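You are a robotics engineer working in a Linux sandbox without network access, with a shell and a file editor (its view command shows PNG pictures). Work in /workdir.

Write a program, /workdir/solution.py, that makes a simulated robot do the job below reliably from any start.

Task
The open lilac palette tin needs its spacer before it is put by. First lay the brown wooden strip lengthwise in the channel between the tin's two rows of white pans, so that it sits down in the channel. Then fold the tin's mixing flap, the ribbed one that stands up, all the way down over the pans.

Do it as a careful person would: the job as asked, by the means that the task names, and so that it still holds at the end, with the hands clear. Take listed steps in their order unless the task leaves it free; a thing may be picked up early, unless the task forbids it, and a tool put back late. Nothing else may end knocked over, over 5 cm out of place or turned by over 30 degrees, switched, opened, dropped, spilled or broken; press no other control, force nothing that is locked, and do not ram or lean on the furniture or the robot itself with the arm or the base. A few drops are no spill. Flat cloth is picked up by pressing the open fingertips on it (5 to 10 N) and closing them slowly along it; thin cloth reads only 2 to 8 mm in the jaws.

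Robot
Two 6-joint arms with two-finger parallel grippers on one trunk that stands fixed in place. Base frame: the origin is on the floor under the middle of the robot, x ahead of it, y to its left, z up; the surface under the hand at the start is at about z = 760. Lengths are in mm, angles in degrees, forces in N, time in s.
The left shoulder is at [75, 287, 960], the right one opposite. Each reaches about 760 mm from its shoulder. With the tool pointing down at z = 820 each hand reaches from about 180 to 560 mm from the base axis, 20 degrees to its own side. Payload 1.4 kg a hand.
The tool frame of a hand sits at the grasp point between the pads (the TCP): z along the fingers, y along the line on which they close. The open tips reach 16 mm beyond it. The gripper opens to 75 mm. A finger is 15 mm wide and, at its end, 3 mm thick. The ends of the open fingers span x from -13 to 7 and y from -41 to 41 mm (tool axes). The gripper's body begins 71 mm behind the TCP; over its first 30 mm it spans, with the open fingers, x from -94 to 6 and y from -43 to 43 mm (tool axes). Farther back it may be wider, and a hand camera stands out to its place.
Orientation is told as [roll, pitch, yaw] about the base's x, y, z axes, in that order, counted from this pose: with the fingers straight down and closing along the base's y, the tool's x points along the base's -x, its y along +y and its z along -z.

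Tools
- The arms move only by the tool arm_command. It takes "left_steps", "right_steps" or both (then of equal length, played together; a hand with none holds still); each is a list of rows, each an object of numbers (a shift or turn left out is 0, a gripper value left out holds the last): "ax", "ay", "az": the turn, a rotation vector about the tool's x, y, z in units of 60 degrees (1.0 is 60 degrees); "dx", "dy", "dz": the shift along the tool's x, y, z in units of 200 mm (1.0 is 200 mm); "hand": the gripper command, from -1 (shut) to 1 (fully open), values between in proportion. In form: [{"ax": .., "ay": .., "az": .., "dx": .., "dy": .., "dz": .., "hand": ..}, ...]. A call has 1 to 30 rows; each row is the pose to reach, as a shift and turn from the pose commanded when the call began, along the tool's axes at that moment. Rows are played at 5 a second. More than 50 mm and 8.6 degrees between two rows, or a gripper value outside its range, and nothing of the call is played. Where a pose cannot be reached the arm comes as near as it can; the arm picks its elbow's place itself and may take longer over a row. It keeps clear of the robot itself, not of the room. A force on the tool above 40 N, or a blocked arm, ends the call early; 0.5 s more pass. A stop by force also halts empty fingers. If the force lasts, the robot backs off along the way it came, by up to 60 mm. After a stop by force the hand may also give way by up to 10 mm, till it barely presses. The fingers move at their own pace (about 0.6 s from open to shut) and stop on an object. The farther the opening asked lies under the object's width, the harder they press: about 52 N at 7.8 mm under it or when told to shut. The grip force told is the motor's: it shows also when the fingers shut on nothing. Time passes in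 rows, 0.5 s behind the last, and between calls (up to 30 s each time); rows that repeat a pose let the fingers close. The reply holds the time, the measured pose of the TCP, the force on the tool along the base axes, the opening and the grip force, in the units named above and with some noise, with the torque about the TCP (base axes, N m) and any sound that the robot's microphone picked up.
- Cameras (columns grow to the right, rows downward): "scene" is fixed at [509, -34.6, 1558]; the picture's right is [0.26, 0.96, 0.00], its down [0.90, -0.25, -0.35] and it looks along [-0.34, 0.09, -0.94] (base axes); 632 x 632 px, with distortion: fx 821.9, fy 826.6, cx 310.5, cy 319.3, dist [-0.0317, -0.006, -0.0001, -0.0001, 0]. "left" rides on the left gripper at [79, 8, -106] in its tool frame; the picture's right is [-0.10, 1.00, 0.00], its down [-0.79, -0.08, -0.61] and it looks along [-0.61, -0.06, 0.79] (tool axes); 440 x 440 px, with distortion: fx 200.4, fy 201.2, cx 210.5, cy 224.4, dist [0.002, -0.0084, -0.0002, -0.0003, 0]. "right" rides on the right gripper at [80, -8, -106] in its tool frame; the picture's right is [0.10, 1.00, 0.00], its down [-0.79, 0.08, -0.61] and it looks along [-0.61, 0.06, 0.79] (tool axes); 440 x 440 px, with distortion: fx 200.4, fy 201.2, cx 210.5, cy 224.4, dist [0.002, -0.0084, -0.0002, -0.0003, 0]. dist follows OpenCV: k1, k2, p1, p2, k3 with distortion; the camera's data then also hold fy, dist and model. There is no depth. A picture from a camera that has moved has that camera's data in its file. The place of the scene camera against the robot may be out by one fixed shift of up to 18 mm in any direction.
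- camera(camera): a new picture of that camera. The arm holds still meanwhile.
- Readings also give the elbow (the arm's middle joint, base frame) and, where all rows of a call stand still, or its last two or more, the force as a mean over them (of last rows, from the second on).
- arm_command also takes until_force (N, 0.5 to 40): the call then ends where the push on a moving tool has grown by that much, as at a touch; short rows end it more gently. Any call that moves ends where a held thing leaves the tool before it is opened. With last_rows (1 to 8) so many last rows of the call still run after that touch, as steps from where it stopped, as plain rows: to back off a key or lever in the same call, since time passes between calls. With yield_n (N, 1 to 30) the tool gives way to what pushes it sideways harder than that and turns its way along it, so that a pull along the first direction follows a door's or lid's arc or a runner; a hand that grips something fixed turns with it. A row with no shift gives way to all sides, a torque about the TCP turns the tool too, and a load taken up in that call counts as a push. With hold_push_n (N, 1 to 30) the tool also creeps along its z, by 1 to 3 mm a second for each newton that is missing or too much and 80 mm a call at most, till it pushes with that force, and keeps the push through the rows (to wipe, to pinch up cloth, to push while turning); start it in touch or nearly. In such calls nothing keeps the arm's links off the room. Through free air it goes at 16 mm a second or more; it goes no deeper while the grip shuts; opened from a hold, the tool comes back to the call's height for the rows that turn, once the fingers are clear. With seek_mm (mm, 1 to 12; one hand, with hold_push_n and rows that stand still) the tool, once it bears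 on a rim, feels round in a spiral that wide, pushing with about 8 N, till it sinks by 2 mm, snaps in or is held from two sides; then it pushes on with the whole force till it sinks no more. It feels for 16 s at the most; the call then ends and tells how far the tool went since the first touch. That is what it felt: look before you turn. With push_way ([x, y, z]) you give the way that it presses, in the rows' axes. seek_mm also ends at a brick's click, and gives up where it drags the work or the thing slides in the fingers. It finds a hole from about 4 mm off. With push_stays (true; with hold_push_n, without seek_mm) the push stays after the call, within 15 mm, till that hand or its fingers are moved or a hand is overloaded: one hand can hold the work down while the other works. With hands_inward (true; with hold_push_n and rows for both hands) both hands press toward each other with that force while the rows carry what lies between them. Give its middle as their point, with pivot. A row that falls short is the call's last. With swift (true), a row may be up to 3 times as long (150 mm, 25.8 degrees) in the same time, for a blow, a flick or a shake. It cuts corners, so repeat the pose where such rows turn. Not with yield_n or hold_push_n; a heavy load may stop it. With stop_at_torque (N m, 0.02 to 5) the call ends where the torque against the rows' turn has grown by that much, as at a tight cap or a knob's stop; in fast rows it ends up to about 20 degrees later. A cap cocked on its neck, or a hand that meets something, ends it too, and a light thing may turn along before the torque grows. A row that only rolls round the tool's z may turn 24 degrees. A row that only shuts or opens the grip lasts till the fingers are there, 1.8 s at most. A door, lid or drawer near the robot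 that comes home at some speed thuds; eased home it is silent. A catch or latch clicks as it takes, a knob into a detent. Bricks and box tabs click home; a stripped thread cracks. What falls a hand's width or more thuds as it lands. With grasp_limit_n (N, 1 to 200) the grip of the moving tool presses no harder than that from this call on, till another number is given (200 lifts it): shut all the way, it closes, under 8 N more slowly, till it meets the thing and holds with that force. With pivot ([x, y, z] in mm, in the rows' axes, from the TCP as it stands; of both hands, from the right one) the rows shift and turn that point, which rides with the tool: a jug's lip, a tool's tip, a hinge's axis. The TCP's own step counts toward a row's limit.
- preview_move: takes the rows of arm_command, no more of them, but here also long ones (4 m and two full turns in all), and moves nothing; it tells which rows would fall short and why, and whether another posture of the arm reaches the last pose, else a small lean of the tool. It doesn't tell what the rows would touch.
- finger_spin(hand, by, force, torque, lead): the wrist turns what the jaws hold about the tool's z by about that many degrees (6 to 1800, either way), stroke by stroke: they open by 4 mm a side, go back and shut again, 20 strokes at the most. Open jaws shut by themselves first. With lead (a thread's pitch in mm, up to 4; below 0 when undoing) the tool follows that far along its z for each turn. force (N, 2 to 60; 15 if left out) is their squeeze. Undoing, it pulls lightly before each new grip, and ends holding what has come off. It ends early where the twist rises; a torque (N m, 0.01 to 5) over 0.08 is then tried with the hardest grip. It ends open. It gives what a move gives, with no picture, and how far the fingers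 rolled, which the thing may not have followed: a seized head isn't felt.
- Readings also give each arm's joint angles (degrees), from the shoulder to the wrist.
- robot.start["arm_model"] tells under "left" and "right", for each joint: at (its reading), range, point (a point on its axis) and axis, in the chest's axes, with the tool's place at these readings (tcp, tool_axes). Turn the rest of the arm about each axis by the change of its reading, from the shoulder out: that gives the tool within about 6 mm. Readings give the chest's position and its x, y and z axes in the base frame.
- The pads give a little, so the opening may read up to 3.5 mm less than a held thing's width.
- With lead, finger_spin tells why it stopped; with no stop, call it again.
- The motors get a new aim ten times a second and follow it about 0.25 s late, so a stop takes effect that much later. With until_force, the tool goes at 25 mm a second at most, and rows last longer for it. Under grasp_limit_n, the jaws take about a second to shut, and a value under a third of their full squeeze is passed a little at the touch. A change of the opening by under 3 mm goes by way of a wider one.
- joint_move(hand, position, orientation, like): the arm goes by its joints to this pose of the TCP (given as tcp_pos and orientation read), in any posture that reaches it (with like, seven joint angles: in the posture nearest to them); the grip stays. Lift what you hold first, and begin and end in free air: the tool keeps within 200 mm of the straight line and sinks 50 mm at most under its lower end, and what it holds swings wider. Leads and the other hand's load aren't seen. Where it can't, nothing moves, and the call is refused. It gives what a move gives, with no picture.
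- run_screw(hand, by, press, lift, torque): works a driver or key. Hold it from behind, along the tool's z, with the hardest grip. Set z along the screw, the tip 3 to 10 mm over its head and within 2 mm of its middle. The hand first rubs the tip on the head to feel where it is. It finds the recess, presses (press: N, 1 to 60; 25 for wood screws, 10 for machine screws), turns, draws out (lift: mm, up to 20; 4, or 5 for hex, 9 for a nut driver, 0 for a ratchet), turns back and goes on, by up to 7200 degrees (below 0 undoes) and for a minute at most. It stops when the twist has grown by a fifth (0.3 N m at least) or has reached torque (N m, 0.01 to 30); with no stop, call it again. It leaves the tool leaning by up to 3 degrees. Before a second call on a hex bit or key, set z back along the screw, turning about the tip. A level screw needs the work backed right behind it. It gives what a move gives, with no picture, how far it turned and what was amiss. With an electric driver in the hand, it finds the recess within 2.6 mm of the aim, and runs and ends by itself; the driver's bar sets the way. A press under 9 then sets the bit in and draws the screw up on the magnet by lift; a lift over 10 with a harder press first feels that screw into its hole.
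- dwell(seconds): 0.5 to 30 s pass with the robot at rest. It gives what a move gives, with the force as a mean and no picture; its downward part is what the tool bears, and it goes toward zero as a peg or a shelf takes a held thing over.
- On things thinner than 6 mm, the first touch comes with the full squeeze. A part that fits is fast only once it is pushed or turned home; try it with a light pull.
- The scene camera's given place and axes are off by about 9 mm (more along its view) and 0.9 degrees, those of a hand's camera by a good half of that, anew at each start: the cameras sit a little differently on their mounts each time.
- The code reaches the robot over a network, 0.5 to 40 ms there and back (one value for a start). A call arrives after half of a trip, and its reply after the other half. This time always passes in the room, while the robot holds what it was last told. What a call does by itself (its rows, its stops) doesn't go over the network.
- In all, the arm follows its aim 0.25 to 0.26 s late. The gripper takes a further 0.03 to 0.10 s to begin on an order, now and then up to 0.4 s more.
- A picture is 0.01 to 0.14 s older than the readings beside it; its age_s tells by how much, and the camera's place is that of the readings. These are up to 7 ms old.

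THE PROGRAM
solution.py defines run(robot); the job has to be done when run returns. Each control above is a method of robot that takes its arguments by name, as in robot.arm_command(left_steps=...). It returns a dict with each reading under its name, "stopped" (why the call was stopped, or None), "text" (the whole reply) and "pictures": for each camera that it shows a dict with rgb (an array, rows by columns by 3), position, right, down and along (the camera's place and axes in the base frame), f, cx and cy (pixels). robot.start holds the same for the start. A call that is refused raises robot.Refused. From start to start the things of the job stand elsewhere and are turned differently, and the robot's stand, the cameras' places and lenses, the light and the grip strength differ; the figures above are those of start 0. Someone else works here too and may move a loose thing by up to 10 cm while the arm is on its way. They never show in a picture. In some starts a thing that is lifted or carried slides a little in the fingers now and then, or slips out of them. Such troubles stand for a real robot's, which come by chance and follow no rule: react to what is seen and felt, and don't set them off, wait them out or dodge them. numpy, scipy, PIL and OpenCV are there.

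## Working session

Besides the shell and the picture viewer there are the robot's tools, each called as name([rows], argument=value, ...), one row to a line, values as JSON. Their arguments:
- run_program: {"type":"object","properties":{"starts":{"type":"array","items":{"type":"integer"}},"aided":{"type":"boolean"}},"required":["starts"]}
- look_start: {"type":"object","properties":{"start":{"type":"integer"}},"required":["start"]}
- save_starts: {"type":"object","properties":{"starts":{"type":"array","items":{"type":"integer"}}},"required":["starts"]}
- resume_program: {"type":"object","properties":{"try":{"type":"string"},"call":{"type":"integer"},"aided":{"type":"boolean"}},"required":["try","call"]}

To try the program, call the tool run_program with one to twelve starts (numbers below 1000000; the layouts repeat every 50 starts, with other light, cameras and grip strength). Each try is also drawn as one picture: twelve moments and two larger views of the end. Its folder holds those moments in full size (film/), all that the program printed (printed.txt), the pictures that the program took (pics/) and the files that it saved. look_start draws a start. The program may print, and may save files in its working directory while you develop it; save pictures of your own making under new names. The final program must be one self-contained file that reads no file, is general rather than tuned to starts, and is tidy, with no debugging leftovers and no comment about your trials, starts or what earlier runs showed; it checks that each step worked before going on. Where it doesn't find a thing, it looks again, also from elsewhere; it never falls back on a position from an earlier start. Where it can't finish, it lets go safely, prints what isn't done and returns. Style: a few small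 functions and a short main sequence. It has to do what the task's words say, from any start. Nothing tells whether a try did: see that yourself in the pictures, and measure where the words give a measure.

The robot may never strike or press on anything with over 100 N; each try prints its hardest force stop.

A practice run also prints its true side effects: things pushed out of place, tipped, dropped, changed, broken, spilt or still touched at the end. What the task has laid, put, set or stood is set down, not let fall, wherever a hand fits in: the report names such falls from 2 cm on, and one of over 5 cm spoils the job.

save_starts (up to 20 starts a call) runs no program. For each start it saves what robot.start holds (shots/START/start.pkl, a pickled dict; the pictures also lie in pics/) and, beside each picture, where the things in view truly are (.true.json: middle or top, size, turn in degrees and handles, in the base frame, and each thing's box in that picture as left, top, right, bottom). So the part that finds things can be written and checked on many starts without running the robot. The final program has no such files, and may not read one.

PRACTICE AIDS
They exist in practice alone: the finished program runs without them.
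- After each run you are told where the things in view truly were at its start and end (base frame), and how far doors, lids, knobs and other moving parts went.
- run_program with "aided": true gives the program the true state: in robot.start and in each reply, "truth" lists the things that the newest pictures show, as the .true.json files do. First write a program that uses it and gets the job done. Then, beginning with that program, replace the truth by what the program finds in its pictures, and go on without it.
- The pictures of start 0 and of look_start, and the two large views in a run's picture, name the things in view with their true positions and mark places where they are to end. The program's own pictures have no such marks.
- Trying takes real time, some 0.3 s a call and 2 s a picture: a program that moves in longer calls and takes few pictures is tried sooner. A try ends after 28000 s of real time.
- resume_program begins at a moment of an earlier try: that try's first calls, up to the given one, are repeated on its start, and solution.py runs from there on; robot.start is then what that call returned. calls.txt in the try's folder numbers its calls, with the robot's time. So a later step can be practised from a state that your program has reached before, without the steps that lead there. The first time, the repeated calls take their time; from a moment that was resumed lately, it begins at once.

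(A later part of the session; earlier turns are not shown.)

View /workdir/tmp/m0.png

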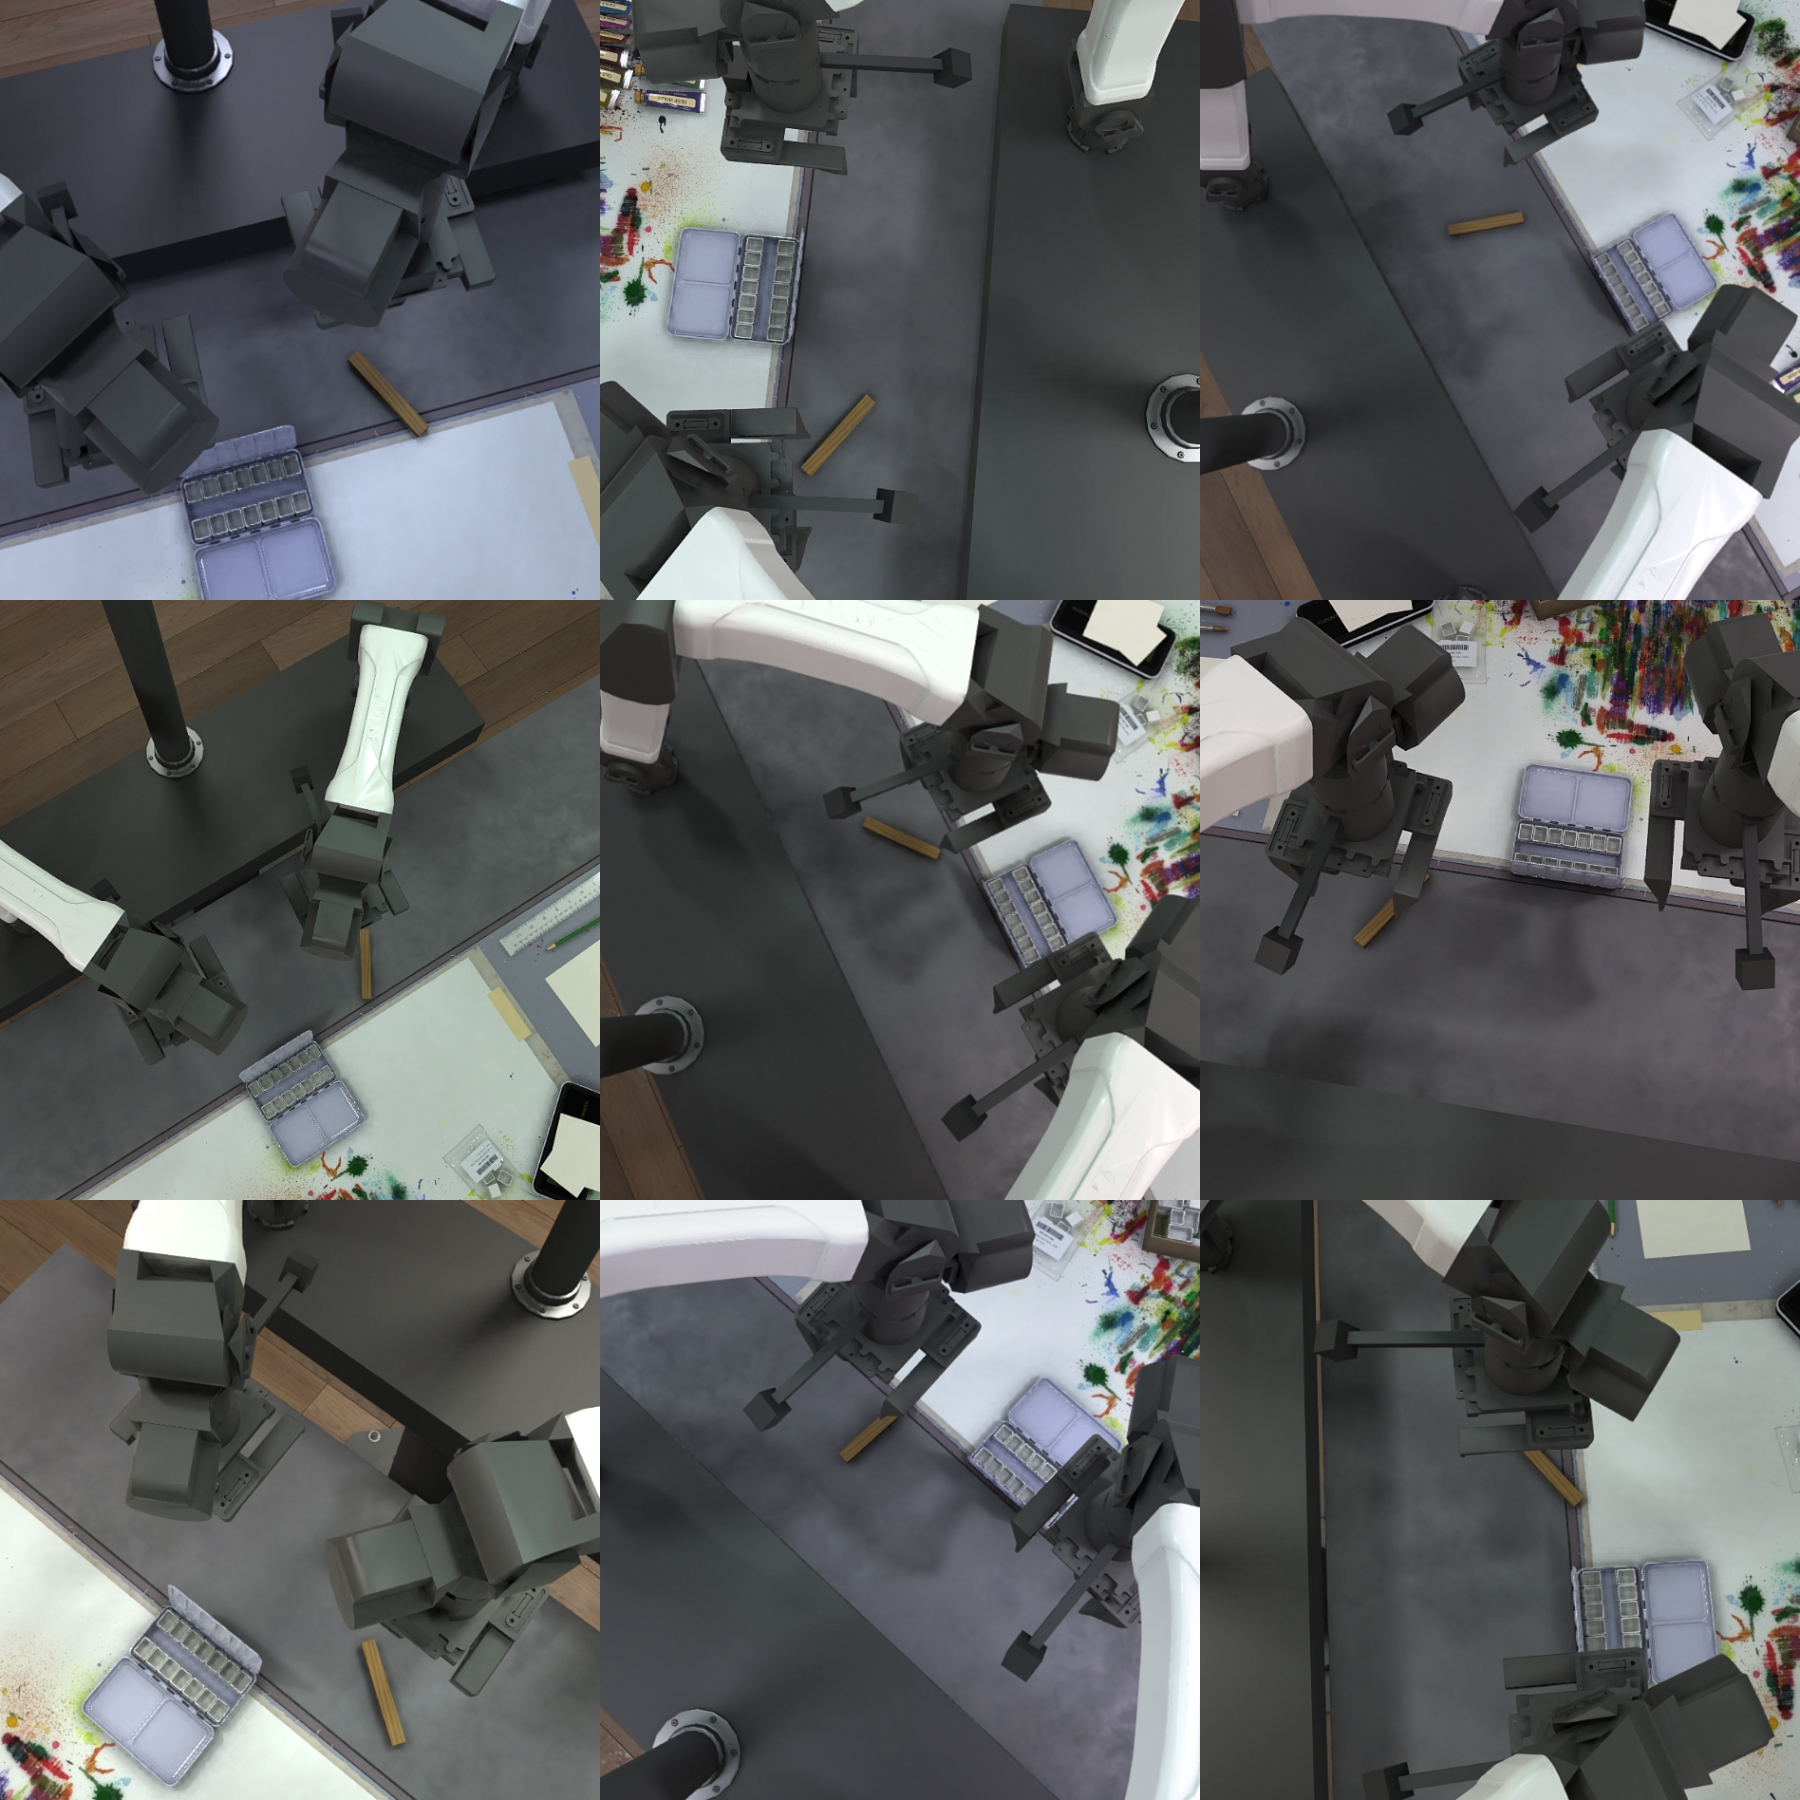

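View /workdir/tmp/m1.png

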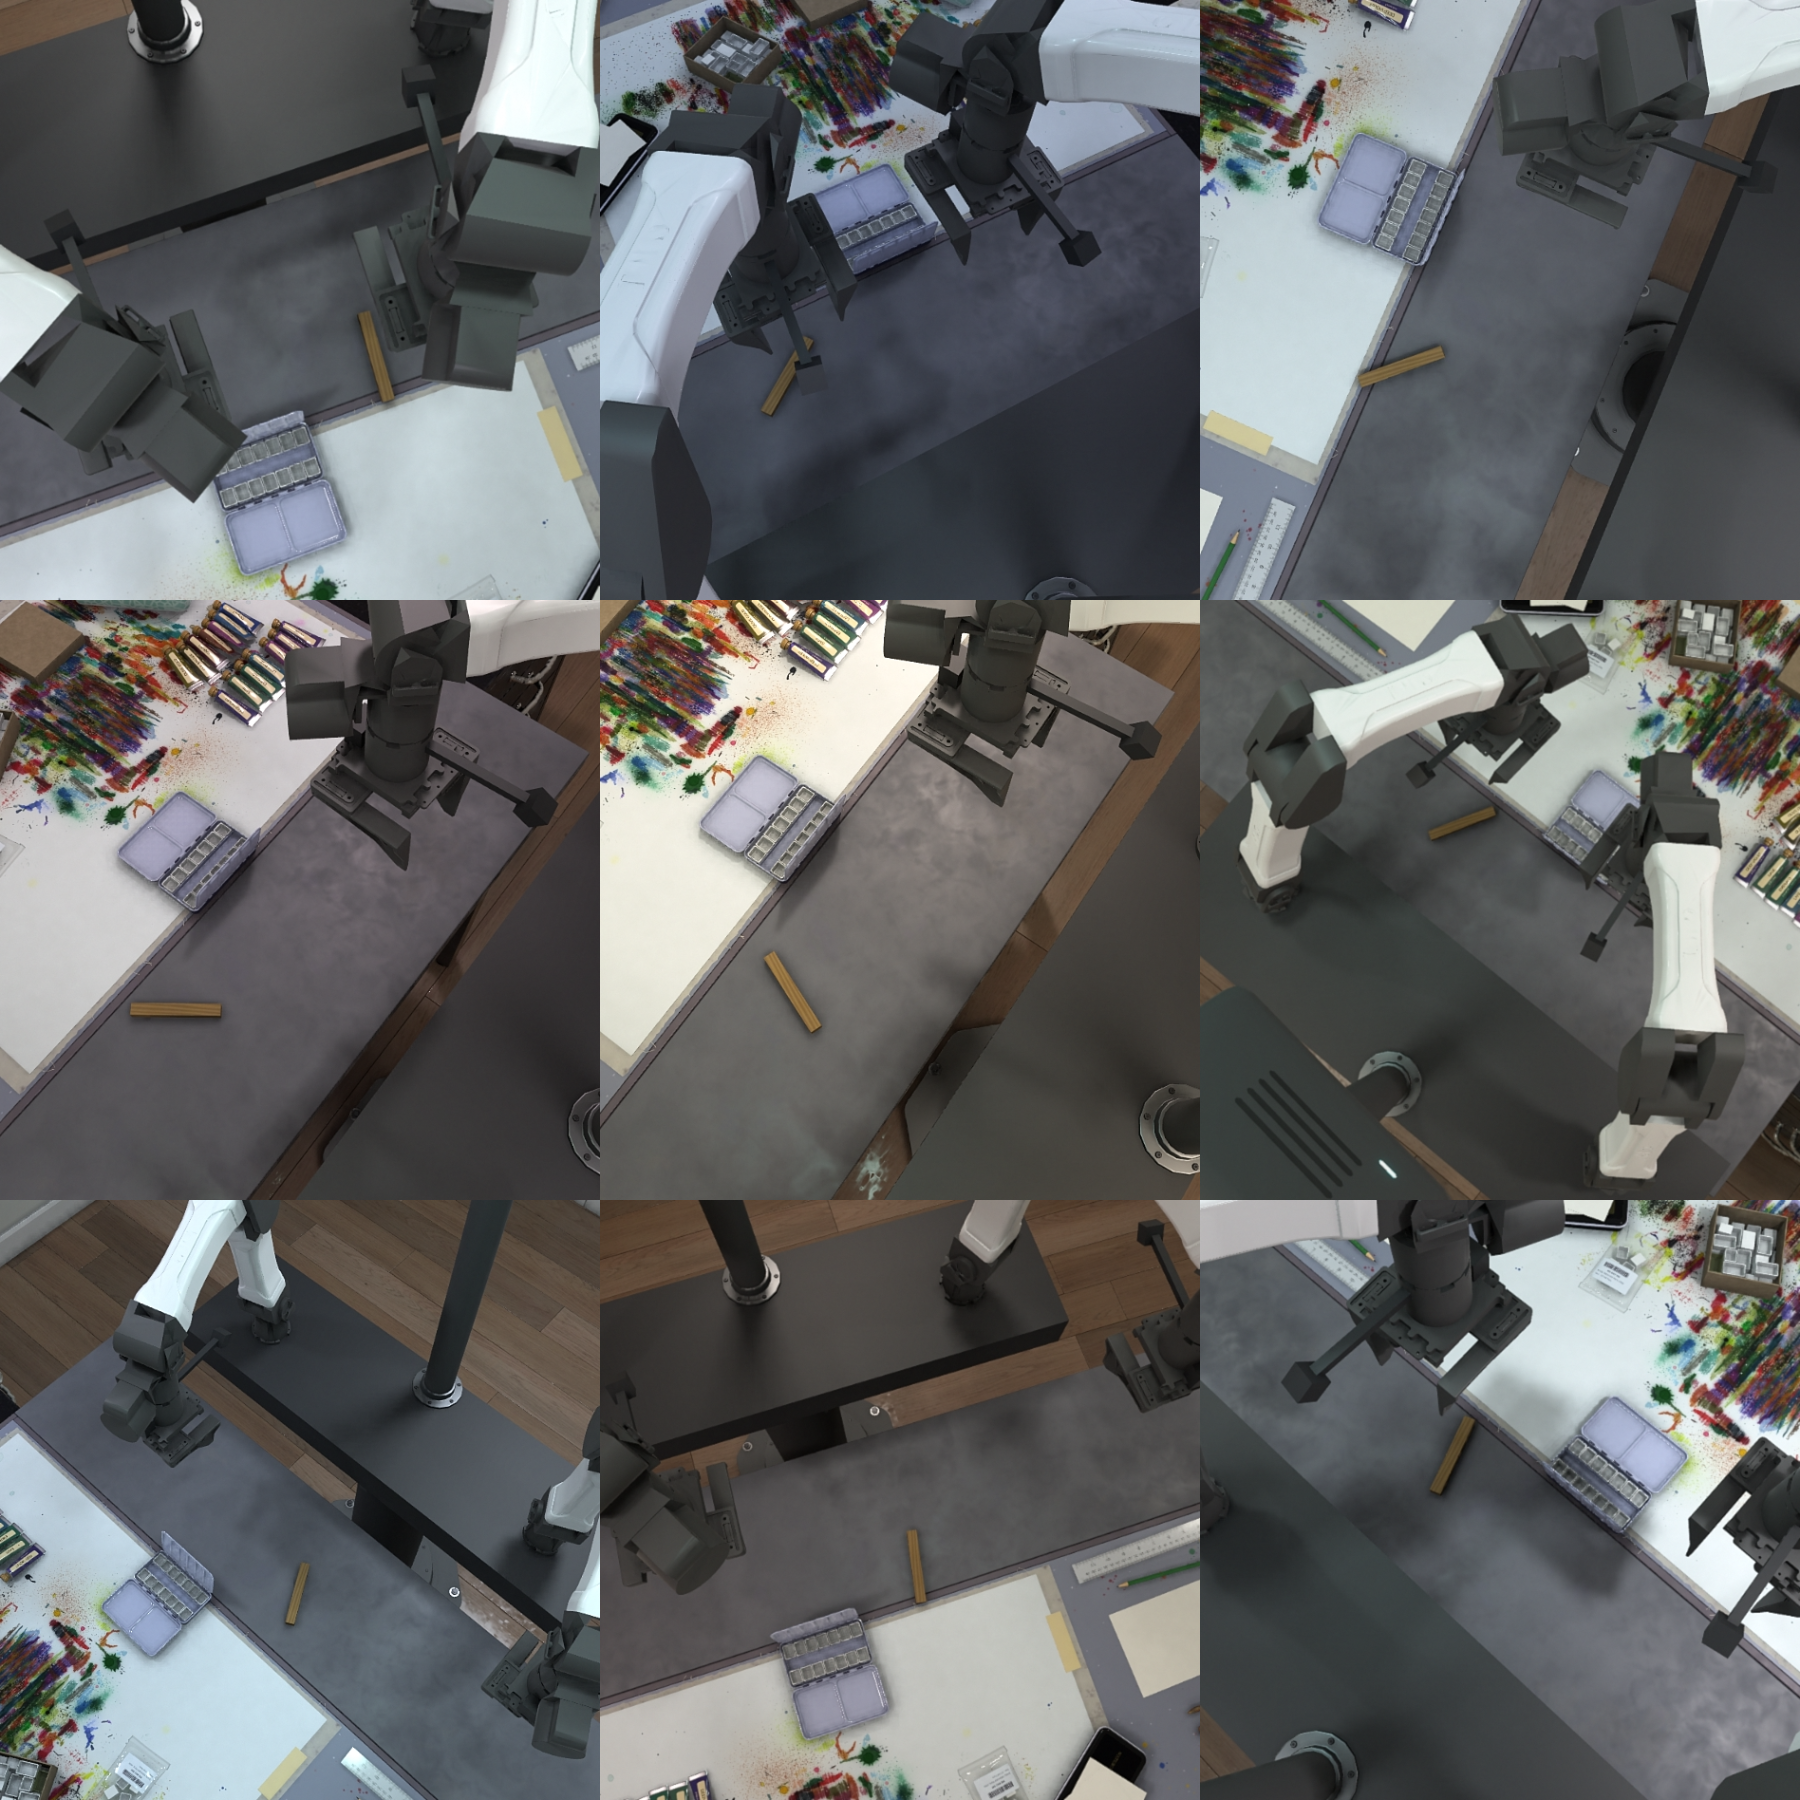

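```bash
cd /workdir; python3 - <<'E'
import json
for s in (10,12):
  T={}
  for c in ['scene','left','right']:
    for t in json.load(open(f'shots/{s}/pics/000_{c}.true.json'))['things']:
        T[(t['name'],tuple(t.get('centre',t.get('top',[]))))]=t
  for k in sorted(T):
    t=dict(T[k]); t.pop('box',None)
    if s==12 and 'pan' in t['name'] and t['name']!='half pan' and t['name']!='pan rack': continue
    if s==10 and 'tab' in t['name']: continue
    print(s,t)
E
```

```text
10 {'name': 'half pan', 'centre': [440.0, -5.0, 770.0], 'size': [16.0, 19.0, 10.0], 'yaw': -90.0, 'tilt': 0, 'foot_top_z': [765.0, 775.0]}
10 {'name': 'half pan', 'centre': [477.0, -105.0, 770.0], 'size': [16.0, 19.0, 10.0], 'yaw': -90.0, 'tilt': 0, 'foot_top_z': [765.0, 775.0]}
10 {'name': 'half pan', 'centre': [477.0, -88.0, 770.0], 'size': [16.0, 19.0, 10.0], 'yaw': -90.0, 'tilt': 0, 'foot_top_z': [765.0, 775.0]}
10 {'name': 'half pan', 'centre': [477.0, -72.0, 770.0], 'size': [16.0, 19.0, 10.0], 'yaw': -90.0, 'tilt': 0, 'foot_top_z': [765.0, 775.0]}
10 {'name': 'half pan', 'centre': [477.0, -55.0, 770.0], 'size': [16.0, 19.0, 10.0], 'yaw': -90.0, 'tilt': 0, 'foot_top_z': [765.0, 775.0]}
10 {'name': 'half pan', 'centre': [477.0, -38.0, 770.0], 'size': [16.0, 19.0, 10.0], 'yaw': -90.0, 'tilt': 0, 'foot_top_z': [765.0, 775.0]}
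10 {'name': 'half pan', 'centre': [477.0, -22.0, 770.0], 'size': [16.0, 19.0, 10.0], 'yaw': -90.0, 'tilt': 0, 'foot_top_z': [765.0, 775.0]}
10 {'name': 'half pan', 'centre': [477.0, -5.0, 770.0], 'size': [16.0, 19.0, 10.0], 'yaw': -90.0, 'tilt': 0, 'foot_top_z': [765.0, 775.0]}
10 {'name': 'mixing flap', 'centre': [419.0, -55.0, 809.0], 'handles': [[413.0, -55.0, 839.0]], 'moves': 'turns', 'axis': [0.0, -1.0, 0.0], 'pivot': [425.0, -55.0, 776.0], 'now': 100.0, 'shut_open': [0.0, 184.0]}
10 {'name': 'paint tube', 'centre': [600.0, -274.0, 769.0], 'size': [27.0, 19.0, 78.0], 'yaw': -87.0, 'tilt': 83, 'foot_top_z': [754.0, 783.0]}
10 {'name': 'paint tube', 'centre': [604.0, -306.0, 769.0], 'size': [27.0, 19.0, 78.0], 'yaw': -90.0, 'tilt': 83, 'foot_top_z': [754.0, 783.0]}
10 {'name': 'palette lid', 'centre': [529.0, -55.0, 769.0], 'handles': [[564.0, -55.0, 773.0]], 'moves': 'turns', 'axis': [0.0, 1.0, 0.0], 'pivot': [493.0, -55.0, 775.0], 'now': 180.0, 'shut_open': [0.0, 180.0]}
10 {'name': 'palette tin', 'centre': [459.0, -55.0, 769.0], 'size': [123.0, 67.0, 14.0], 'yaw': -90.0, 'tilt': 0, 'foot_top_z': [762.0, 775.0]}
10 {'name': 'pan rack', 'centre': [459.0, -55.0, 768.0], 'size': [118.0, 60.0, 8.0], 'yaw': -90.0, 'tilt': 0, 'foot_top_z': [763.0, 772.0]}
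10 {'name': 'pan rack channel', 'top': [459.0, -55.0, 765.0], 'size': [116.0, 16.0], 'yaw': -90.0}
10 {'name': 'wooden strip', 'centre': [341.0, 137.0, 765.0], 'size': [108.0, 15.0, 10.0], 'yaw': 127.0, 'tilt': 0, 'foot_top_z': [760.0, 770.0]}
12 {'name': 'half pan', 'centre': [490.0, -55.0, 770.0], 'size': [16.0, 19.0, 10.0], 'yaw': -90.0, 'tilt': 0, 'foot_top_z': [765.0, 775.0]}
12 {'name': 'half pan', 'centre': [490.0, -38.0, 770.0], 'size': [16.0, 19.0, 10.0], 'yaw': -90.0, 'tilt': 0, 'foot_top_z': [765.0, 775.0]}
12 {'name': 'half pan', 'centre': [490.0, -22.0, 770.0], 'size': [16.0, 19.0, 10.0], 'yaw': -90.0, 'tilt': 0, 'foot_top_z': [765.0, 775.0]}
12 {'name': 'half pan', 'centre': [490.0, -5.0, 770.0], 'size': [16.0, 19.0, 10.0], 'yaw': -90.0, 'tilt': 0, 'foot_top_z': [765.0, 775.0]}
12 {'name': 'half pan', 'centre': [490.0, 12.0, 770.0], 'size': [16.0, 19.0, 10.0], 'yaw': -90.0, 'tilt': 0, 'foot_top_z': [765.0, 775.0]}
12 {'name': 'half pan', 'centre': [490.0, 28.0, 770.0], 'size': [16.0, 19.0, 10.0], 'yaw': -90.0, 'tilt': 0, 'foot_top_z': [765.0, 775.0]}
12 {'name': 'half pan', 'centre': [490.0, 45.0, 770.0], 'size': [16.0, 19.0, 10.0], 'yaw': -90.0, 'tilt': 0, 'foot_top_z': [765.0, 775.0]}
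12 {'name': 'half pan', 'centre': [527.0, -55.0, 770.0], 'size': [16.0, 19.0, 10.0], 'yaw': -90.0, 'tilt': 0, 'foot_top_z': [765.0, 775.0]}
12 {'name': 'half pan', 'centre': [527.0, -39.0, 770.0], 'size': [16.0, 19.0, 10.0], 'yaw': -90.0, 'tilt': 0, 'foot_top_z': [765.0, 775.0]}
12 {'name': 'half pan', 'centre': [527.0, -22.0, 770.0], 'size': [16.0, 19.0, 10.0], 'yaw': -90.0, 'tilt': 0, 'foot_top_z': [765.0, 775.0]}
12 {'name': 'mixing flap', 'centre': [469.0, -5.0, 809.0], 'handles': [[463.0, -5.0, 839.0]], 'moves': 'turns', 'axis': [0.0, -1.0, 0.0], 'pivot': [475.0, -5.0, 776.0], 'now': 100.0, 'shut_open': [0.0, 184.0]}
12 {'name': 'palette tin', 'centre': [509.0, -5.0, 769.0], 'size': [123.0, 67.0, 14.0], 'yaw': -90.0, 'tilt': 0, 'foot_top_z': [762.0, 775.0]}
12 {'name': 'pan rack', 'centre': [509.0, -5.0, 768.0], 'size': [118.0, 60.0, 8.0], 'yaw': -90.0, 'tilt': 0, 'foot_top_z': [763.0, 772.0]}
12 {'name': 'steel ruler', 'centre': [510.0, 540.0, 761.0], 'size': [315.0, 30.0, 2.0], 'yaw': -89.0, 'tilt': 0, 'foot_top_z': [760.0, 762.0]}
12 {'name': 'wooden strip', 'centre': [412.0, 163.0, 765.0], 'size': [108.0, 15.0, 10.0], 'yaw': 38.0, 'tilt': 0, 'foot_top_z': [760.0, 770.0]}
```

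```bash
cd /workdir; cat > base.py <<'E'
import pickle, time
import numpy as np, cv2
from scipy.spatial.transform import Rotation as Rot
DOWN = np.diag([-1.0, 1.0, -1.0])
LOG=[]
def axes_of(rpy):
    return Rot.from_euler('xyz', rpy, degrees=True).as_matrix() @ DOWN
class Arm:
    def __init__(s, robot, side):
        s.robot, s.side = robot, side
        s.note(robot.start,'start')
    def note(s, r, tag=''):
        s.r = r
        s.p = np.array(r[s.side+'_tcp_pos'], float)
        s.R = axes_of(r[s.side+'_orientation'])
        LOG.append((tag,s.side,r))
        print(tag, s.side, r['time_s'], s.p, r[s.side+'_orientation'], 'F', r[s.side+'_force'], 'w', r[s.side+'_grip_width'], r[s.side+'_gripper_force'], r['stopped'], list(r.get('pictures',{})))
        return r
    def go(s, p, R=None, hand=None, step=30, turn=7, hold=1, tag='go', **kw):
        R = s.R if R is None else R
        d = s.R.T @ (np.array(p, float) - s.p)
        w = Rot.from_matrix(s.R.T @ R).as_rotvec(degrees=True)
        n = int(max(1, np.ceil(np.linalg.norm(d)/step), np.ceil(np.linalg.norm(w)/turn)))
        rows=[]
        for k in list(range(1,n+1))+[n]*hold:
            a=k/n
            row=dict(zip(('dx','dy','dz','ax','ay','az'), map(float,np.r_[a*d/200, a*w/60])))
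            if hand is not None: row['hand']=hand
            rows.append(row)
        return s.note(s.robot.arm_command(**{s.side+'_steps':rows}, **kw), tag)
    def look(s, cam=None, tag='look'):
        r=s.robot.camera(camera=cam or s.side)
        LOG.append((tag,s.side,r))
        return r
def dump():
    pickle.dump(LOG, open('log.pkl','wb'))
E
cat base.py > solution.py; cat >> solution.py <<'E'
def run(robot):
    T={t['name']:t for t in robot.start['truth']} if isinstance(robot.start['truth'],list) else robot.start['truth']
    print(T.keys())
    ch=np.array(T['pan rack channel']['top'])
    L=Arm(robot,'left'); Rr=Arm(robot,'right')
    t=time.time()
    r=Rr.go([300,-330,980]); print(r['text'], time.time()-t)
    r=L.look('scene'); print(r['text'], r.keys())
    R=axes_of([0,0,-90])
    L.go(ch+[0,0,160],R)
    L.go(ch+[0,0,160],R); L.look()
    L.go(ch+[0,0,110],R,hand=-0.6); L.look()
    L.go(ch+[0,0,70],R); L.look()
    L.go(ch+[0,0,45],R); L.look()
    for i in range(3): L.go(ch+[0,0,45],R)
    L.look(); L.look('scene')
    for dx in (1,2,3,4,3,2,1,0,-1,-2):
        L.go(ch+[dx,0,45],R,tag='dx%d'%dx); L.look()
    L.go(ch+[0,0,130],R)
    L.go(ch+[0,-60,100],R,hand=-1); L.look()
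    dump()
E
```

```text
(no output)
```

run_program(starts=[0], aided=true)

```text
start 0: the program ran to its end; ended at 22 s after 39 calls; force stops 0; side effects: none; picture: runs/003_start0/film.png
truly, at the start (base frame, mm): wooden strip middle [343.0, 111.0, 766.0], turned -154.0 degrees; pan rack channel top [409.0, -55.0, 765.0], turned -90.0 degrees; mixing flap middle [369.0, -55.0, 809.0], turned to 100.0 degrees (shut 0.0, open 184.0); pan rack spring tab middle [380.0, -105.0, 769.0], turned to -1.3 degrees (shut -5.0, open 12.0); pan rack spring tab middle [380.0, -88.0, 769.0], turned to -1.3 degrees (shut -5.0, open 12.0); half pan middle [390.0, -105.0, 770.0], turned -90.0 degrees; pan rack spring tab middle [380.0, -72.0, 769.0], turned to -1.3 degrees (shut -5.0, open 12.0); half pan middle [390.0, -88.0, 770.0], turned -90.0 degrees; half pan middle [390.0, -72.0, 770.0], turned -90.0 degrees; pan rack spring tab middle [380.0, -55.0, 769.0], turned to -1.3 degrees (shut -5.0, open 12.0); half pan middle [390.0, -55.0, 770.0], turned -90.0 degrees; pan rack spring tab middle [380.0, -38.0, 769.0], turned to -1.3 degrees (shut -5.0, open 12.0); half pan middle [390.0, -38.0, 770.0], turned -90.0 degrees; half pan middle [427.0, -105.0, 770.0], turned -90.0 degrees; pan rack spring tab middle [380.0, -22.0, 769.0], turned to -1.3 degrees (shut -5.0, open 12.0); half pan middle [427.0, -88.0, 770.0], turned -90.0 degrees
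truly, at the end (base frame, mm): wooden strip middle [343.0, 111.0, 766.0], turned -154.0 degrees; pan rack channel top [409.0, -55.0, 765.0], turned -90.0 degrees; mixing flap middle [369.0, -55.0, 809.0], turned to 100.0 degrees (shut 0.0, open 184.0); half pan middle [427.0, -38.0, 770.0], turned -90.0 degrees; palette tin middle [409.0, -55.0, 769.0], turned -90.0 degrees; half pan middle [427.0, -55.0, 770.0], turned -90.0 degrees; half pan middle [390.0, -38.0, 770.0], turned -90.0 degrees; pan rack middle [409.0, -55.0, 768.0], turned -90.0 degrees; half pan middle [390.0, -55.0, 770.0], turned -90.0 degrees; half pan middle [427.0, -22.0, 770.0], turned -90.0 degrees; pan rack spring tab middle [437.0, -38.0, 769.0], turned to -1.3 degrees (shut -5.0, open 12.0); pan rack spring tab middle [437.0, -55.0, 769.0], turned to -1.3 degrees (shut -5.0, open 12.0); half pan middle [390.0, -22.0, 770.0], turned -90.0 degrees; pan rack spring tab middle [380.0, -38.0, 769.0], turned to -1.3 degrees (shut -5.0, open 12.0); half pan middle [427.0, -72.0, 770.0], turned -90.0 degrees; half pan middle [390.0, -72.0, 770.0], turned -90.0 degrees
truly, parts that move: mixing flap turns from 0 (shut) to 184 (open) degrees: 100 at the start, 100 to 100 on the way, 100 at the end; pan rack spring tab turns from -5 (shut) to 12 (open) degrees: -1.3 at the start, -1.3 to -1.3 on the way, -1.3 at the end; pan rack spring tab turns from -5 (shut) to 12 (open) degrees: -1.3 at the start, -1.3 to -1.3 on the way, -1.3 at the end; pan rack spring tab turns from -5 (shut) to 12 (open) degrees: -1.3 at the start, -1.3 to -1.3 on the way, -1.3 at the end; pan rack spring tab turns from -5 (shut) to 12 (open) degrees: -1.3 at the start, -1.3 to -1.3 on the way, -1.3 at the end; pan rack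 spring tab turns from -5 (shut) to 12 (open) degrees: -1.3 at the start, -1.3 to -1.3 on the way, -1.3 at the end; pan rack spring tab turns from -5 (shut) to 12 (open) degrees: -1.3 at the start, -1.3 to -1.3 on the way, -1.3 at the end; pan rack spring tab turns from -5 (shut) to 12 (open) degrees: -1.3 at the start, -1.3 to -1.3 on the way, -1.3 at the end
]
left_grip_width: 75.4
left_gripper_force: 0.1
left_joint angles: [41.2, 11.2, 0.0, 84.7, 83.8, 89.5, 41.1]
left_elbow: [112.6, 253.0, 1218.7]
right_tcp_pos: [298.0, -329.2, 977.5]
right_orientation: [-0.1, 1.1, -0.1]
right_force: [-0.8, 0.8, -2.1]
right_torque: [-0.04, 0.0, -0.01]
right_grip_width: 75.1
right_gripper_force: 0.1
right_joint angles: [-5.8, 3.5, 0.0, 101.8, 75.9, 90.2, -5.8]
right_elbow: [97.6, -303.3, 1223.5]
right joints allow a turn about the tool's z of: [130.0, -120.0]
chest position: [-0.0, 0.0, 959.9]
chest axes: [[1.0, 0.0, 0.0], [0.0, 1.0, 0.0], [0.0, 0.0, 1.0]] 1.7589924335479736
taken dict_keys(['stopped', 'text', 'taken', 'truth', 'pictures'])
go left 4.4 [344.3   6.9 962.8] [-0.2, -0.9, -51.7] F [-4.5, 5.4, -2.3] w 75.4 0.0 None []
go left 5.1 [349.5   3.7 959.2] [-0.2, -1.2, -54.7] F [0.6, -0.8, 1.3] w 75.4 0.1 None []
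go left 6.2 [370.1 -18.6 930. ] [0.3, -1.7, -66.4] F [-5.6, 4.8, -2.3] w 15.4 0.1 None []
go left 7.6 [409.4 -57.7 836.3] [1.5, -2.2, -88.1] F [-1.3, 2.1, 0.1] w 15.4 0.0 None []
go left 8.5 [407.8 -53.  813.7] [0.0, -0.2, -90.2] F [-2.9, 4.5, 0.9] w 15.4 0.0 None []
go left 9.5 [408.  -54.2 809.5] [0.0, -0.2, -90.2] F [-0.8, 1.3, -1.3] w 15.4 0.0 None []
go left 10.4 [408.3 -53.9 809.4] [0.2, 0.1, -90.1] F [1.4, 0.5, 0.1] w 15.4 0.2 None []
go left 11.3 [407.9 -53.3 808.8] [0.1, 0.2, -90.1] F [0.3, 0.6, -1.1] w 15.4 0.1 None []
dx1 left 12.3 [404.5 -49.3 803. ] [-1.0, 1.3, -90.1] F [1.3, -1.5, -1.8] w 15.4 0.0 None []
dx2 left 13.3 [403.5 -46.3 803.3] [-1.5, 1.8, -90.0] F [-0.7, -0.3, -3.1] w 15.4 0.0 None []
dx3 left 14.0 [403.2 -46.6 807.2] [-1.3, 1.7, -90.0] F [0.1, -0.6, -1.9] w 15.4 0.1 None []
dx4 left 14.8 [407.6 -50.3 807. ] [-0.5, 0.6, -89.8] F [-0.2, -0.5, -4.1] w 15.4 0.1 None []
dx3 left 15.5 [407.9 -51.  809.6] [-0.3, 0.4, -89.9] F [-0.9, -0.3, -1.8] w 15.4 0.1 None []
dx2 left 16.3 [408.4 -52.2 808.4] [-0.1, 0.2, -90.2] F [-0.2, -0.7, -1.9] w 15.4 0.0 None []
dx1 left 17.0 [408.4 -53.2 810.9] [0.1, 0.0, -90.2] F [0.2, -0.4, -1.7] w 15.4 0.2 None []
dx0 left 18.0 [409.7 -53.9 809.5] [0.2, -0.3, -90.1] F [0.0, 0.2, -1.6] w 15.4 0.0 None []
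dx-1 left 18.9 [408.9 -54.5 810. ] [0.1, -0.3, -90.2] F [0.0, 0.4, -1.2] w 15.4 0.2 None []
dx-2 left 19.9 [407.8 -55.3 816.7] [0.5, -0.5, -89.8] F [-1.7, 2.8, -0.3] w 15.4 0.0 None []
go left 20.6 [408.3 -55.7 820. ] [0.7, -0.7, -89.8] F [-1.1, 1.0, 1.3] w 15.4 0.0 None []
go left 21.9 [406.8 -54.5 814.3] [0.4, -0.4, -89.9] F [-1.6, 3.6, -0.8] w 0.0 37.9 None []
```

```bash
cd /workdir/runs/003_start0; ls . pics film; head -c 2500 printed.txt; cat calls.txt; python3 - <<'E'
import pickle
L=pickle.load(open('log.pkl','rb'))
for tag,side,r in L:
    if tag in('go',) or tag.startswith('dx'):
        print(tag, [l for l in r['text'].split('\n') if not l.startswith(('right_','chest','left_elbow','left_tor','left_grip','left_force','right joints'))])
E
```

```text
.:
calls.txt
film
film.png
log.pkl
pics
printed.txt
solution.py

film:
00_0s.png
01_0s.png
02_2s.png
03_2s.png
04_8s.png
05_8s.png
06_11s.png
07_11s.png
08_17s.png
09_17s.png
10_22s.png
11_22s.png

pics:
000_left.json
000_left.png
000_right.json
000_right.png
000_scene.json
000_scene.png
002_scene.json
002_scene.png
005_left.json
005_left.png
007_left.json
007_left.png
010_left.json
010_left.png
012_left.json
012_left.png
016_left.json
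016_left.png
017_scene.json
017_scene.png
019_left.json
019_left.png
021_left.json
021_left.png
023_left.json
023_left.png
025_left.json
025_left.png
027_left.json
027_left.png
029_left.json
029_left.png
032_left.json
032_left.png
034_left.json
034_left.png
036_left.json
036_left.png
038_left.json
038_left.png
041_left.json
041_left.png
dict_keys(['wooden strip', 'pan rack channel', 'mixing flap', 'pan rack spring tab', 'half pan'])
start left 0.0 [ 257.6   86.4 1013.1] [-0.5, 0.1, -0.2] F [0.0, 0.4, 0.0] w 75.4 0.1 None ['scene', 'right', 'left']
start right 0.0 [ 308.7 -123.5  955.9] [0.3, 0.2, 0.2] F [-0.3, -0.1, 0.0] w 75.1 0.0 None ['scene', 'right', 'left']
go right 2.2 [ 298.  -329.2  977.5] [-0.1, 1.1, -0.1] F [-0.8, 0.8, -2.1] w 75.1 0.1 None []
time_s: 2.2
left_tcp_pos: [257.6, 86.4, 1013.1]
left_orientation: [-0.6, 0.1, -0.1]
left_force: [0.0, -0.6, -0.4]
left_torque: [0.0, -0.01, 0.0]
left_grip_width: 75.4
left_gripper_force: 0.1
left_joint angles: [41.2, 11.2, 0.0, 84.7, 83.8, 89.5, 41.1]
left_elbow: [112.6, 253.0, 1218.7]
right_tcp_pos: [298.0, -329.2, 977.5]
right_orientation: [-0.1, 1.1, -0.1]
right_force: [-0.8, 0.8, -2.1]
right_torque: [-0.04, 0.0, -0.01]
right_grip_width: 75.1
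right_gripper_force: 0.1
right_joint angles: [-5.8, 3.5, 0.0, 101.8, 75.9, 90.2, -5.8]
right_elbow: [97.6, -303.3, 1223.5]
right joints allow a turn about the tool's z of: [130.0, -120.0]
chest position: [-0.0, 0.0, 959.9]
chest axes: [[1.0, 0.0, 0.0], [0.0, 1.0, 0.0], [0.0, 0.0, 1.0]] 1.7589924335479736
taken dict_keys(['stopped', 'text', 'taken', 'truth', 'pictures'])
go left 4.4 [344.3   6.9 962.8] [-0.2, -0.9, -51.7] F [-4.5, 5.4, -2.3] w 75.4 0.0 None []
go left 5.1 [349.5   3.7 959.2] [-0.2, -1.2, -54.7] F [0.6, -0.8, 1.3] w 75.4 0.1 None []
go left 6.2 [370.1 -18.6 930. ] [0.3, -1.7, -66.4] F [-5.6, 4.8, -2.3] w 15.4 0.1 None []
go left 7.6 [409.4 -57.7 836.3] [1.5, -2.2, -88.1] F [-1.3, 2.1, 0.1] w 15.4 0.0 None []
go left 8.5 [407.8 -53.  813.7] [0.0, -0.2, -90.2] F [-2.9, 4.5, 0.9] w 15.4 0.0 None []
go left 9.5 [408.  -54.2 809.5] [0.0, -0.2, -90.2] F [-0.8, 1.3, -1.3] w 15.4 0.0 None []
go left 10.4 [408.3 -53.9 809.4] [0.2, 0.1, -90.1] F [1.4, 0.5, 0.1] w 15.4 0.2 None []
go left 11.3 [407.9 -53.3 808.8] [0.1, 0.2, -90.1] F [0.3, 0.6, -1.1] w 15.4 0.1 None []
dx1 left 12.3 [404.5 -49.3 803. ] [-1.0, 1.3, -90.1] F [1.3, -1.5, -1.8] w 15.4 0.0 None []
dx2 left 13.3 [403.5 -46.3 803.3] [-1.5, 1.8, -90.0] F [-0.7, -0.3, -3.1] w 15.4 0.0 None []
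dx3 left 14.0 [403.2 -46.6 807.2] [-1.3, 1.7, -90.0] F [0.1, -0.6, -1.9] w 15.4 0.1 None []
dx4 left 14.8 [407.6 -50.3 807. ] [-0.5, 0.6, -89.8] F [-0.2, -0.5, -4.1] w 15.4 0.1 None []
dx3 left 15.5 [407.9 -51.  809.6] [-0.3, 0.4, -89.9] F [-0.9, -0.3, -1.8] w 15.4 0.1 None []
dx2 left 16.3 [408.4 -52.2 808.4] [-0.1, 0.2, -90.2] F [-0.2, -0.7, -1.91 2.2 s arm_command
2 2.2 s camera
3 4.4 s arm_command
4 5.1 s arm_command
5 5.1 s camera
6 6.2 s arm_command
7 6.2 s camera
8 7.6 s arm_command
9 7.6 s camera
10 8.5 s arm_command
11 8.6 s camera
12 9.5 s arm_command
13 10.4 s arm_command
14 11.3 s arm_command
15 11.3 s camera
16 11.4 s camera
17 12.3 s arm_command
18 12.3 s camera
19 13.3 s arm_command
20 13.3 s camera
21 14.0 s arm_command
22 14.1 s camera
23 14.8 s arm_command
24 14.8 s camera
25 15.5 s arm_command
26 15.6 s camera
27 16.3 s arm_command
28 16.3 s camera
29 17.0 s arm_command
30 17.1 s camera
31 18.0 s arm_command
32 18.0 s camera
33 18.9 s arm_command
34 18.9 s camera
35 19.9 s arm_command
36 19.9 s camera
37 20.6 s arm_command
38 21.9 s arm_command
39 21.9 s camera
go ['time_s: 2.2', 'left_tcp_pos: [257.6, 86.4, 1013.1]', 'left_orientation: [-0.6, 0.1, -0.1]', 'left_joint angles: [41.2, 11.2, 0.0, 84.7, 83.8, 89.5, 41.1]']
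go ['time_s: 4.4', 'left_tcp_pos: [344.3, 6.9, 962.8]', 'left_orientation: [-0.2, -0.9, -51.7]', 'left_joint angles: [46.3, 43.5, 0.0, 48.4, 87.3, 89.7, -5.4]', 'left hand out of reach, approached as far as the arm can: row 8 (row 8: joint 4 at its end (1 is at the shoulder); short by 9.0 mm and 3.0 degrees)', "left joints allow a turn about the tool's z of: [110.0, -130.0]"]
go ['time_s: 5.1', 'left_tcp_pos: [349.5, 3.7, 959.2]', 'left_orientation: [-0.2, -1.2, -54.7]', 'left_joint angles: [46.4, 44.8, 0.0, 46.9, 87.2, 89.6, -8.3]', 'left hand out of reach, approached as far as the arm can: row 1 (row 1: joint 4 at its end (1 is at the shoulder); short by 9.0 mm and 3.0 degrees)', "left joints allow a turn about the tool's z of: [110.0, -130.0]"]
go ['time_s: 6.2', 'left_tcp_pos: [370.1, -18.6, 930.0]', 'left_orientation: [0.3, -1.7, -66.4]', 'left_joint angles: [47.5, 53.6, 0.0, 37.5, 87.1, 89.7, -18.9]', 'left hand out of reach, approached as far as the arm can: row 3 (row 3: joint 4 at its end (1 is at the shoulder); short by 20.0 mm and 6.0 degrees)', "left joints allow a turn about the tool's z of: [100.0, -140.0]"]
go ['time_s: 7.6', 'left_tcp_pos: [409.4, -57.7, 836.3]', 'left_orientation: [1.5, -2.2, -88.1]', 'left_joint angles: [48.8, 75.2, 0.0, 16.9, 85.2, 89.7, -39.3]', 'left hand out of reach, approached as far as the arm can: row 4 (row 4: joint 4 at its end (1 is at the shoulder); short by 10.0 mm and 2.0 degrees)', "left joints allow a turn about the tool's z of: [80.0, 0.0]"]
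go ['time_s: 8.5', 'left_tcp_pos: [407.8, -53.0, 813.7]', 'left_orientation: [0.0, -0.2, -90.2]', 'left_joint angles: [48.8, 77.0, 0.0, 18.9, 83.9, 89.9, -41.4]', "left joints allow a turn about the tool's z of: [70.0, 0.0]"]
go ['time_s: 9.5', 'left_tcp_pos: [408.0, -54.2, 809.5]', 'left_orientation: [0.0, -0.2, -90.2]', 'left_joint angles: [48.8, 78.4, 0.0, 17.0, 84.5, 89.9, -41.4]', "left joints allow a turn about the tool's z of: [70.0, 0.0]"]
go ['time_s: 10.4', 'left_tcp_pos: [408.3, -53.9, 809.4]', 'left_orientation: [0.2, 0.1, -90.1]', 'left_joint angles: [48.9, 79.3, 0.0, 15.2, 85.4, 90.2, -41.2]', "left joints allow a turn about the tool's z of: [70.0, 0.0]"]
go ['time_s: 11.3', 'left_tcp_pos: [407.9, -53.3, 808.8]', 'left_orientation: [0.1, 0.2, -90.1]', 'left_joint angles: [48.9, 79.2, 0.0, 15.5, 85.4, 90.2, -41.3]', "left joints allow a turn about the tool's z of: [70.0, 0.0]"]
dx1 ['time_s: 12.3', 'left_tcp_pos: [404.5, -49.3, 803.0]', 'left_orientation: [-1.0, 1.3, -90.1]', 'left_joint angles: [48.8, 80.4, 0.0, 14.6, 86.6, 90.1, -41.3]', "left joints allow a turn about the tool's z of: [70.0, 0.0]"]
dx2 ['time_s: 13.3', 'left_tcp_pos: [403.5, -46.3, 803.3]', 'left_orientation: [-1.5, 1.8, -90.0]', 'left_joint angles: [48.7, 81.2, 0.0, 13.1, 88.1, 90.1, -41.3]', "left joints allow a turn about the tool's z of: [70.0, 0.0]"]
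dx3 ['time_s: 14.0', 'left_tcp_pos: [403.2, -46.6, 807.2]', 'left_orientation: [-1.3, 1.7, -90.0]', 'left_joint angles: [48.7, 80.1, 0.0, 14.4, 87.6, 90.1, -41.2]', 'left hand out of reach, approached as far as the arm can: row 1 (row 1: joint 4 at its end (1 is at the shoulder); short by 16.0 mm and 2.0 degrees)', "left joints allow a turn about the tool's z of: [70.0, 0.0]"]
dx4 ['time_s: 14.8', 'left_tcp_pos: [407.6, -50.3, 807.0]', 'left_orientation: [-0.5, 0.6, -89.8]', 'left_joint angles: [48.6, 80.6, 0.0, 13.2, 86.9, 90.0, -41.3]', 'left hand out of reach, approached as far as the arm can: row 1 (row 1: joint 4 at its end (1 is at the shoulder); short by 8.0 mm and 1.0 degrees)', "left joints allow a turn about the tool's z of: [0.0, 0.0]"]
dx3 ['time_s: 15.5', 'left_tcp_pos: [407.9, -51.0, 809.6]', 'left_orientation: [-0.3, 0.4, -89.9]', 'left_joint angles: [48.6, 80.3, 0.0, 13.2, 87.0, 90.0, -41.2]', 'left hand out of reach, approached as far as the arm can: row 1 (row 1: joint 4 at its end (1 is at the shoulder); short by 6.0 mm and 0.0 degrees)', "left joints allow a turn about the tool's z of: [0.0, 0.0]"]
dx2 ['time_s: 16.3', 'left_tcp_pos: [408.4, -52.2, 808.4]', 'left_orientation: [-0.1, 0.2, -90.2]', 'left_joint angles: [48.7, 80.4, 0.0, 13.1, 86.7, 90.1, -41.5]', 'left hand out of reach, approached as far as the arm can: row 1 (row 1: joint 4 at its end (1 is at the shoulder); short by 4.0 mm and 0.0 degrees)', "left joints allow a turn about the tool's z of: [0.0, 0.0]"]
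dx1 ['time_s: 17.0', 'left_tcp_pos: [408.4, -53.2, 810.9]', 'left_orientation: [0.1, 0.0, -90.2]', 'left_joint angles: [48.8, 80.0, 0.0, 13.3, 86.6, 90.1, -41.4]', 'left hand out of reach, approached as far as the arm can: row 1 (row 1: joint 4 at its end (1 is at the shoulder); short by 3.0 mm and 0.0 degrees)', "left joints allow a turn about the tool's z of: [0.0, 0.0]"]
dx0 ['time_s: 18.0', 'left_tcp_pos: [409.7, -53.9, 809.5]', 'left_orientation: [0.2, -0.3, -90.1]', 'left_joint angles: [48.7, 80.0, 0.0, 13.6, 86.1, 89.9, -41.4]', "left joints allow a turn about the tool's z of: [0.0, 0.0]"]
dx-1 ['time_s: 18.9', 'left_tcp_pos: [408.9, -54.5, 810.0]', 'left_orientation: [0.1, -0.3, -90.2]', 'left_joint angles: [48.8, 79.9, 0.0, 13.8, 86.0, 89.9, -41.4]', "left joints allow a turn about the tool's z of: [0.0, 0.0]"]
dx-2 ['time_s: 19.9', 'left_tcp_pos: [407.8, -55.3, 816.7]', 'left_orientation: [0.5, -0.5, -89.8]', 'left_joint angles: [48.9, 77.6, 0.0, 16.8, 84.9, 90.0, -40.9]', "left joints allow a turn about the tool's z of: [70.0, 0.0]"]
go ['time_s: 20.6', 'left_tcp_pos: [408.3, -55.7, 820.0]', 'left_orientation: [0.7, -0.7, -89.8]', 'left_joint angles: [48.9, 77.7, 0.0, 16.0, 85.4, 90.0, -40.9]', "left hand out of reach, approached as far as the arm can: row 1 (row 1: the arm can't take that pose from this posture; short by 26.0 mm and 0.0 degrees)", "left joints allow a turn about the tool's z of: [70.0, 0.0]"]
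go ['time_s: 21.9', 'left_tcp_pos: [406.8, -54.5, 814.3]', 'left_orientation: [0.4, -0.4, -89.9]', 'left_joint angles: [48.9, 75.2, 0.0, 22.3, 81.9, 90.0, -40.9]', 'left hand out of reach, approached as far as the arm can: row 1 (row 1: joint 4 at its end (1 is at the shoulder); short by 23.0 mm and 0.0 degrees)', "left joints allow a turn about the tool's z of: [0.0, 0.0]"]
```

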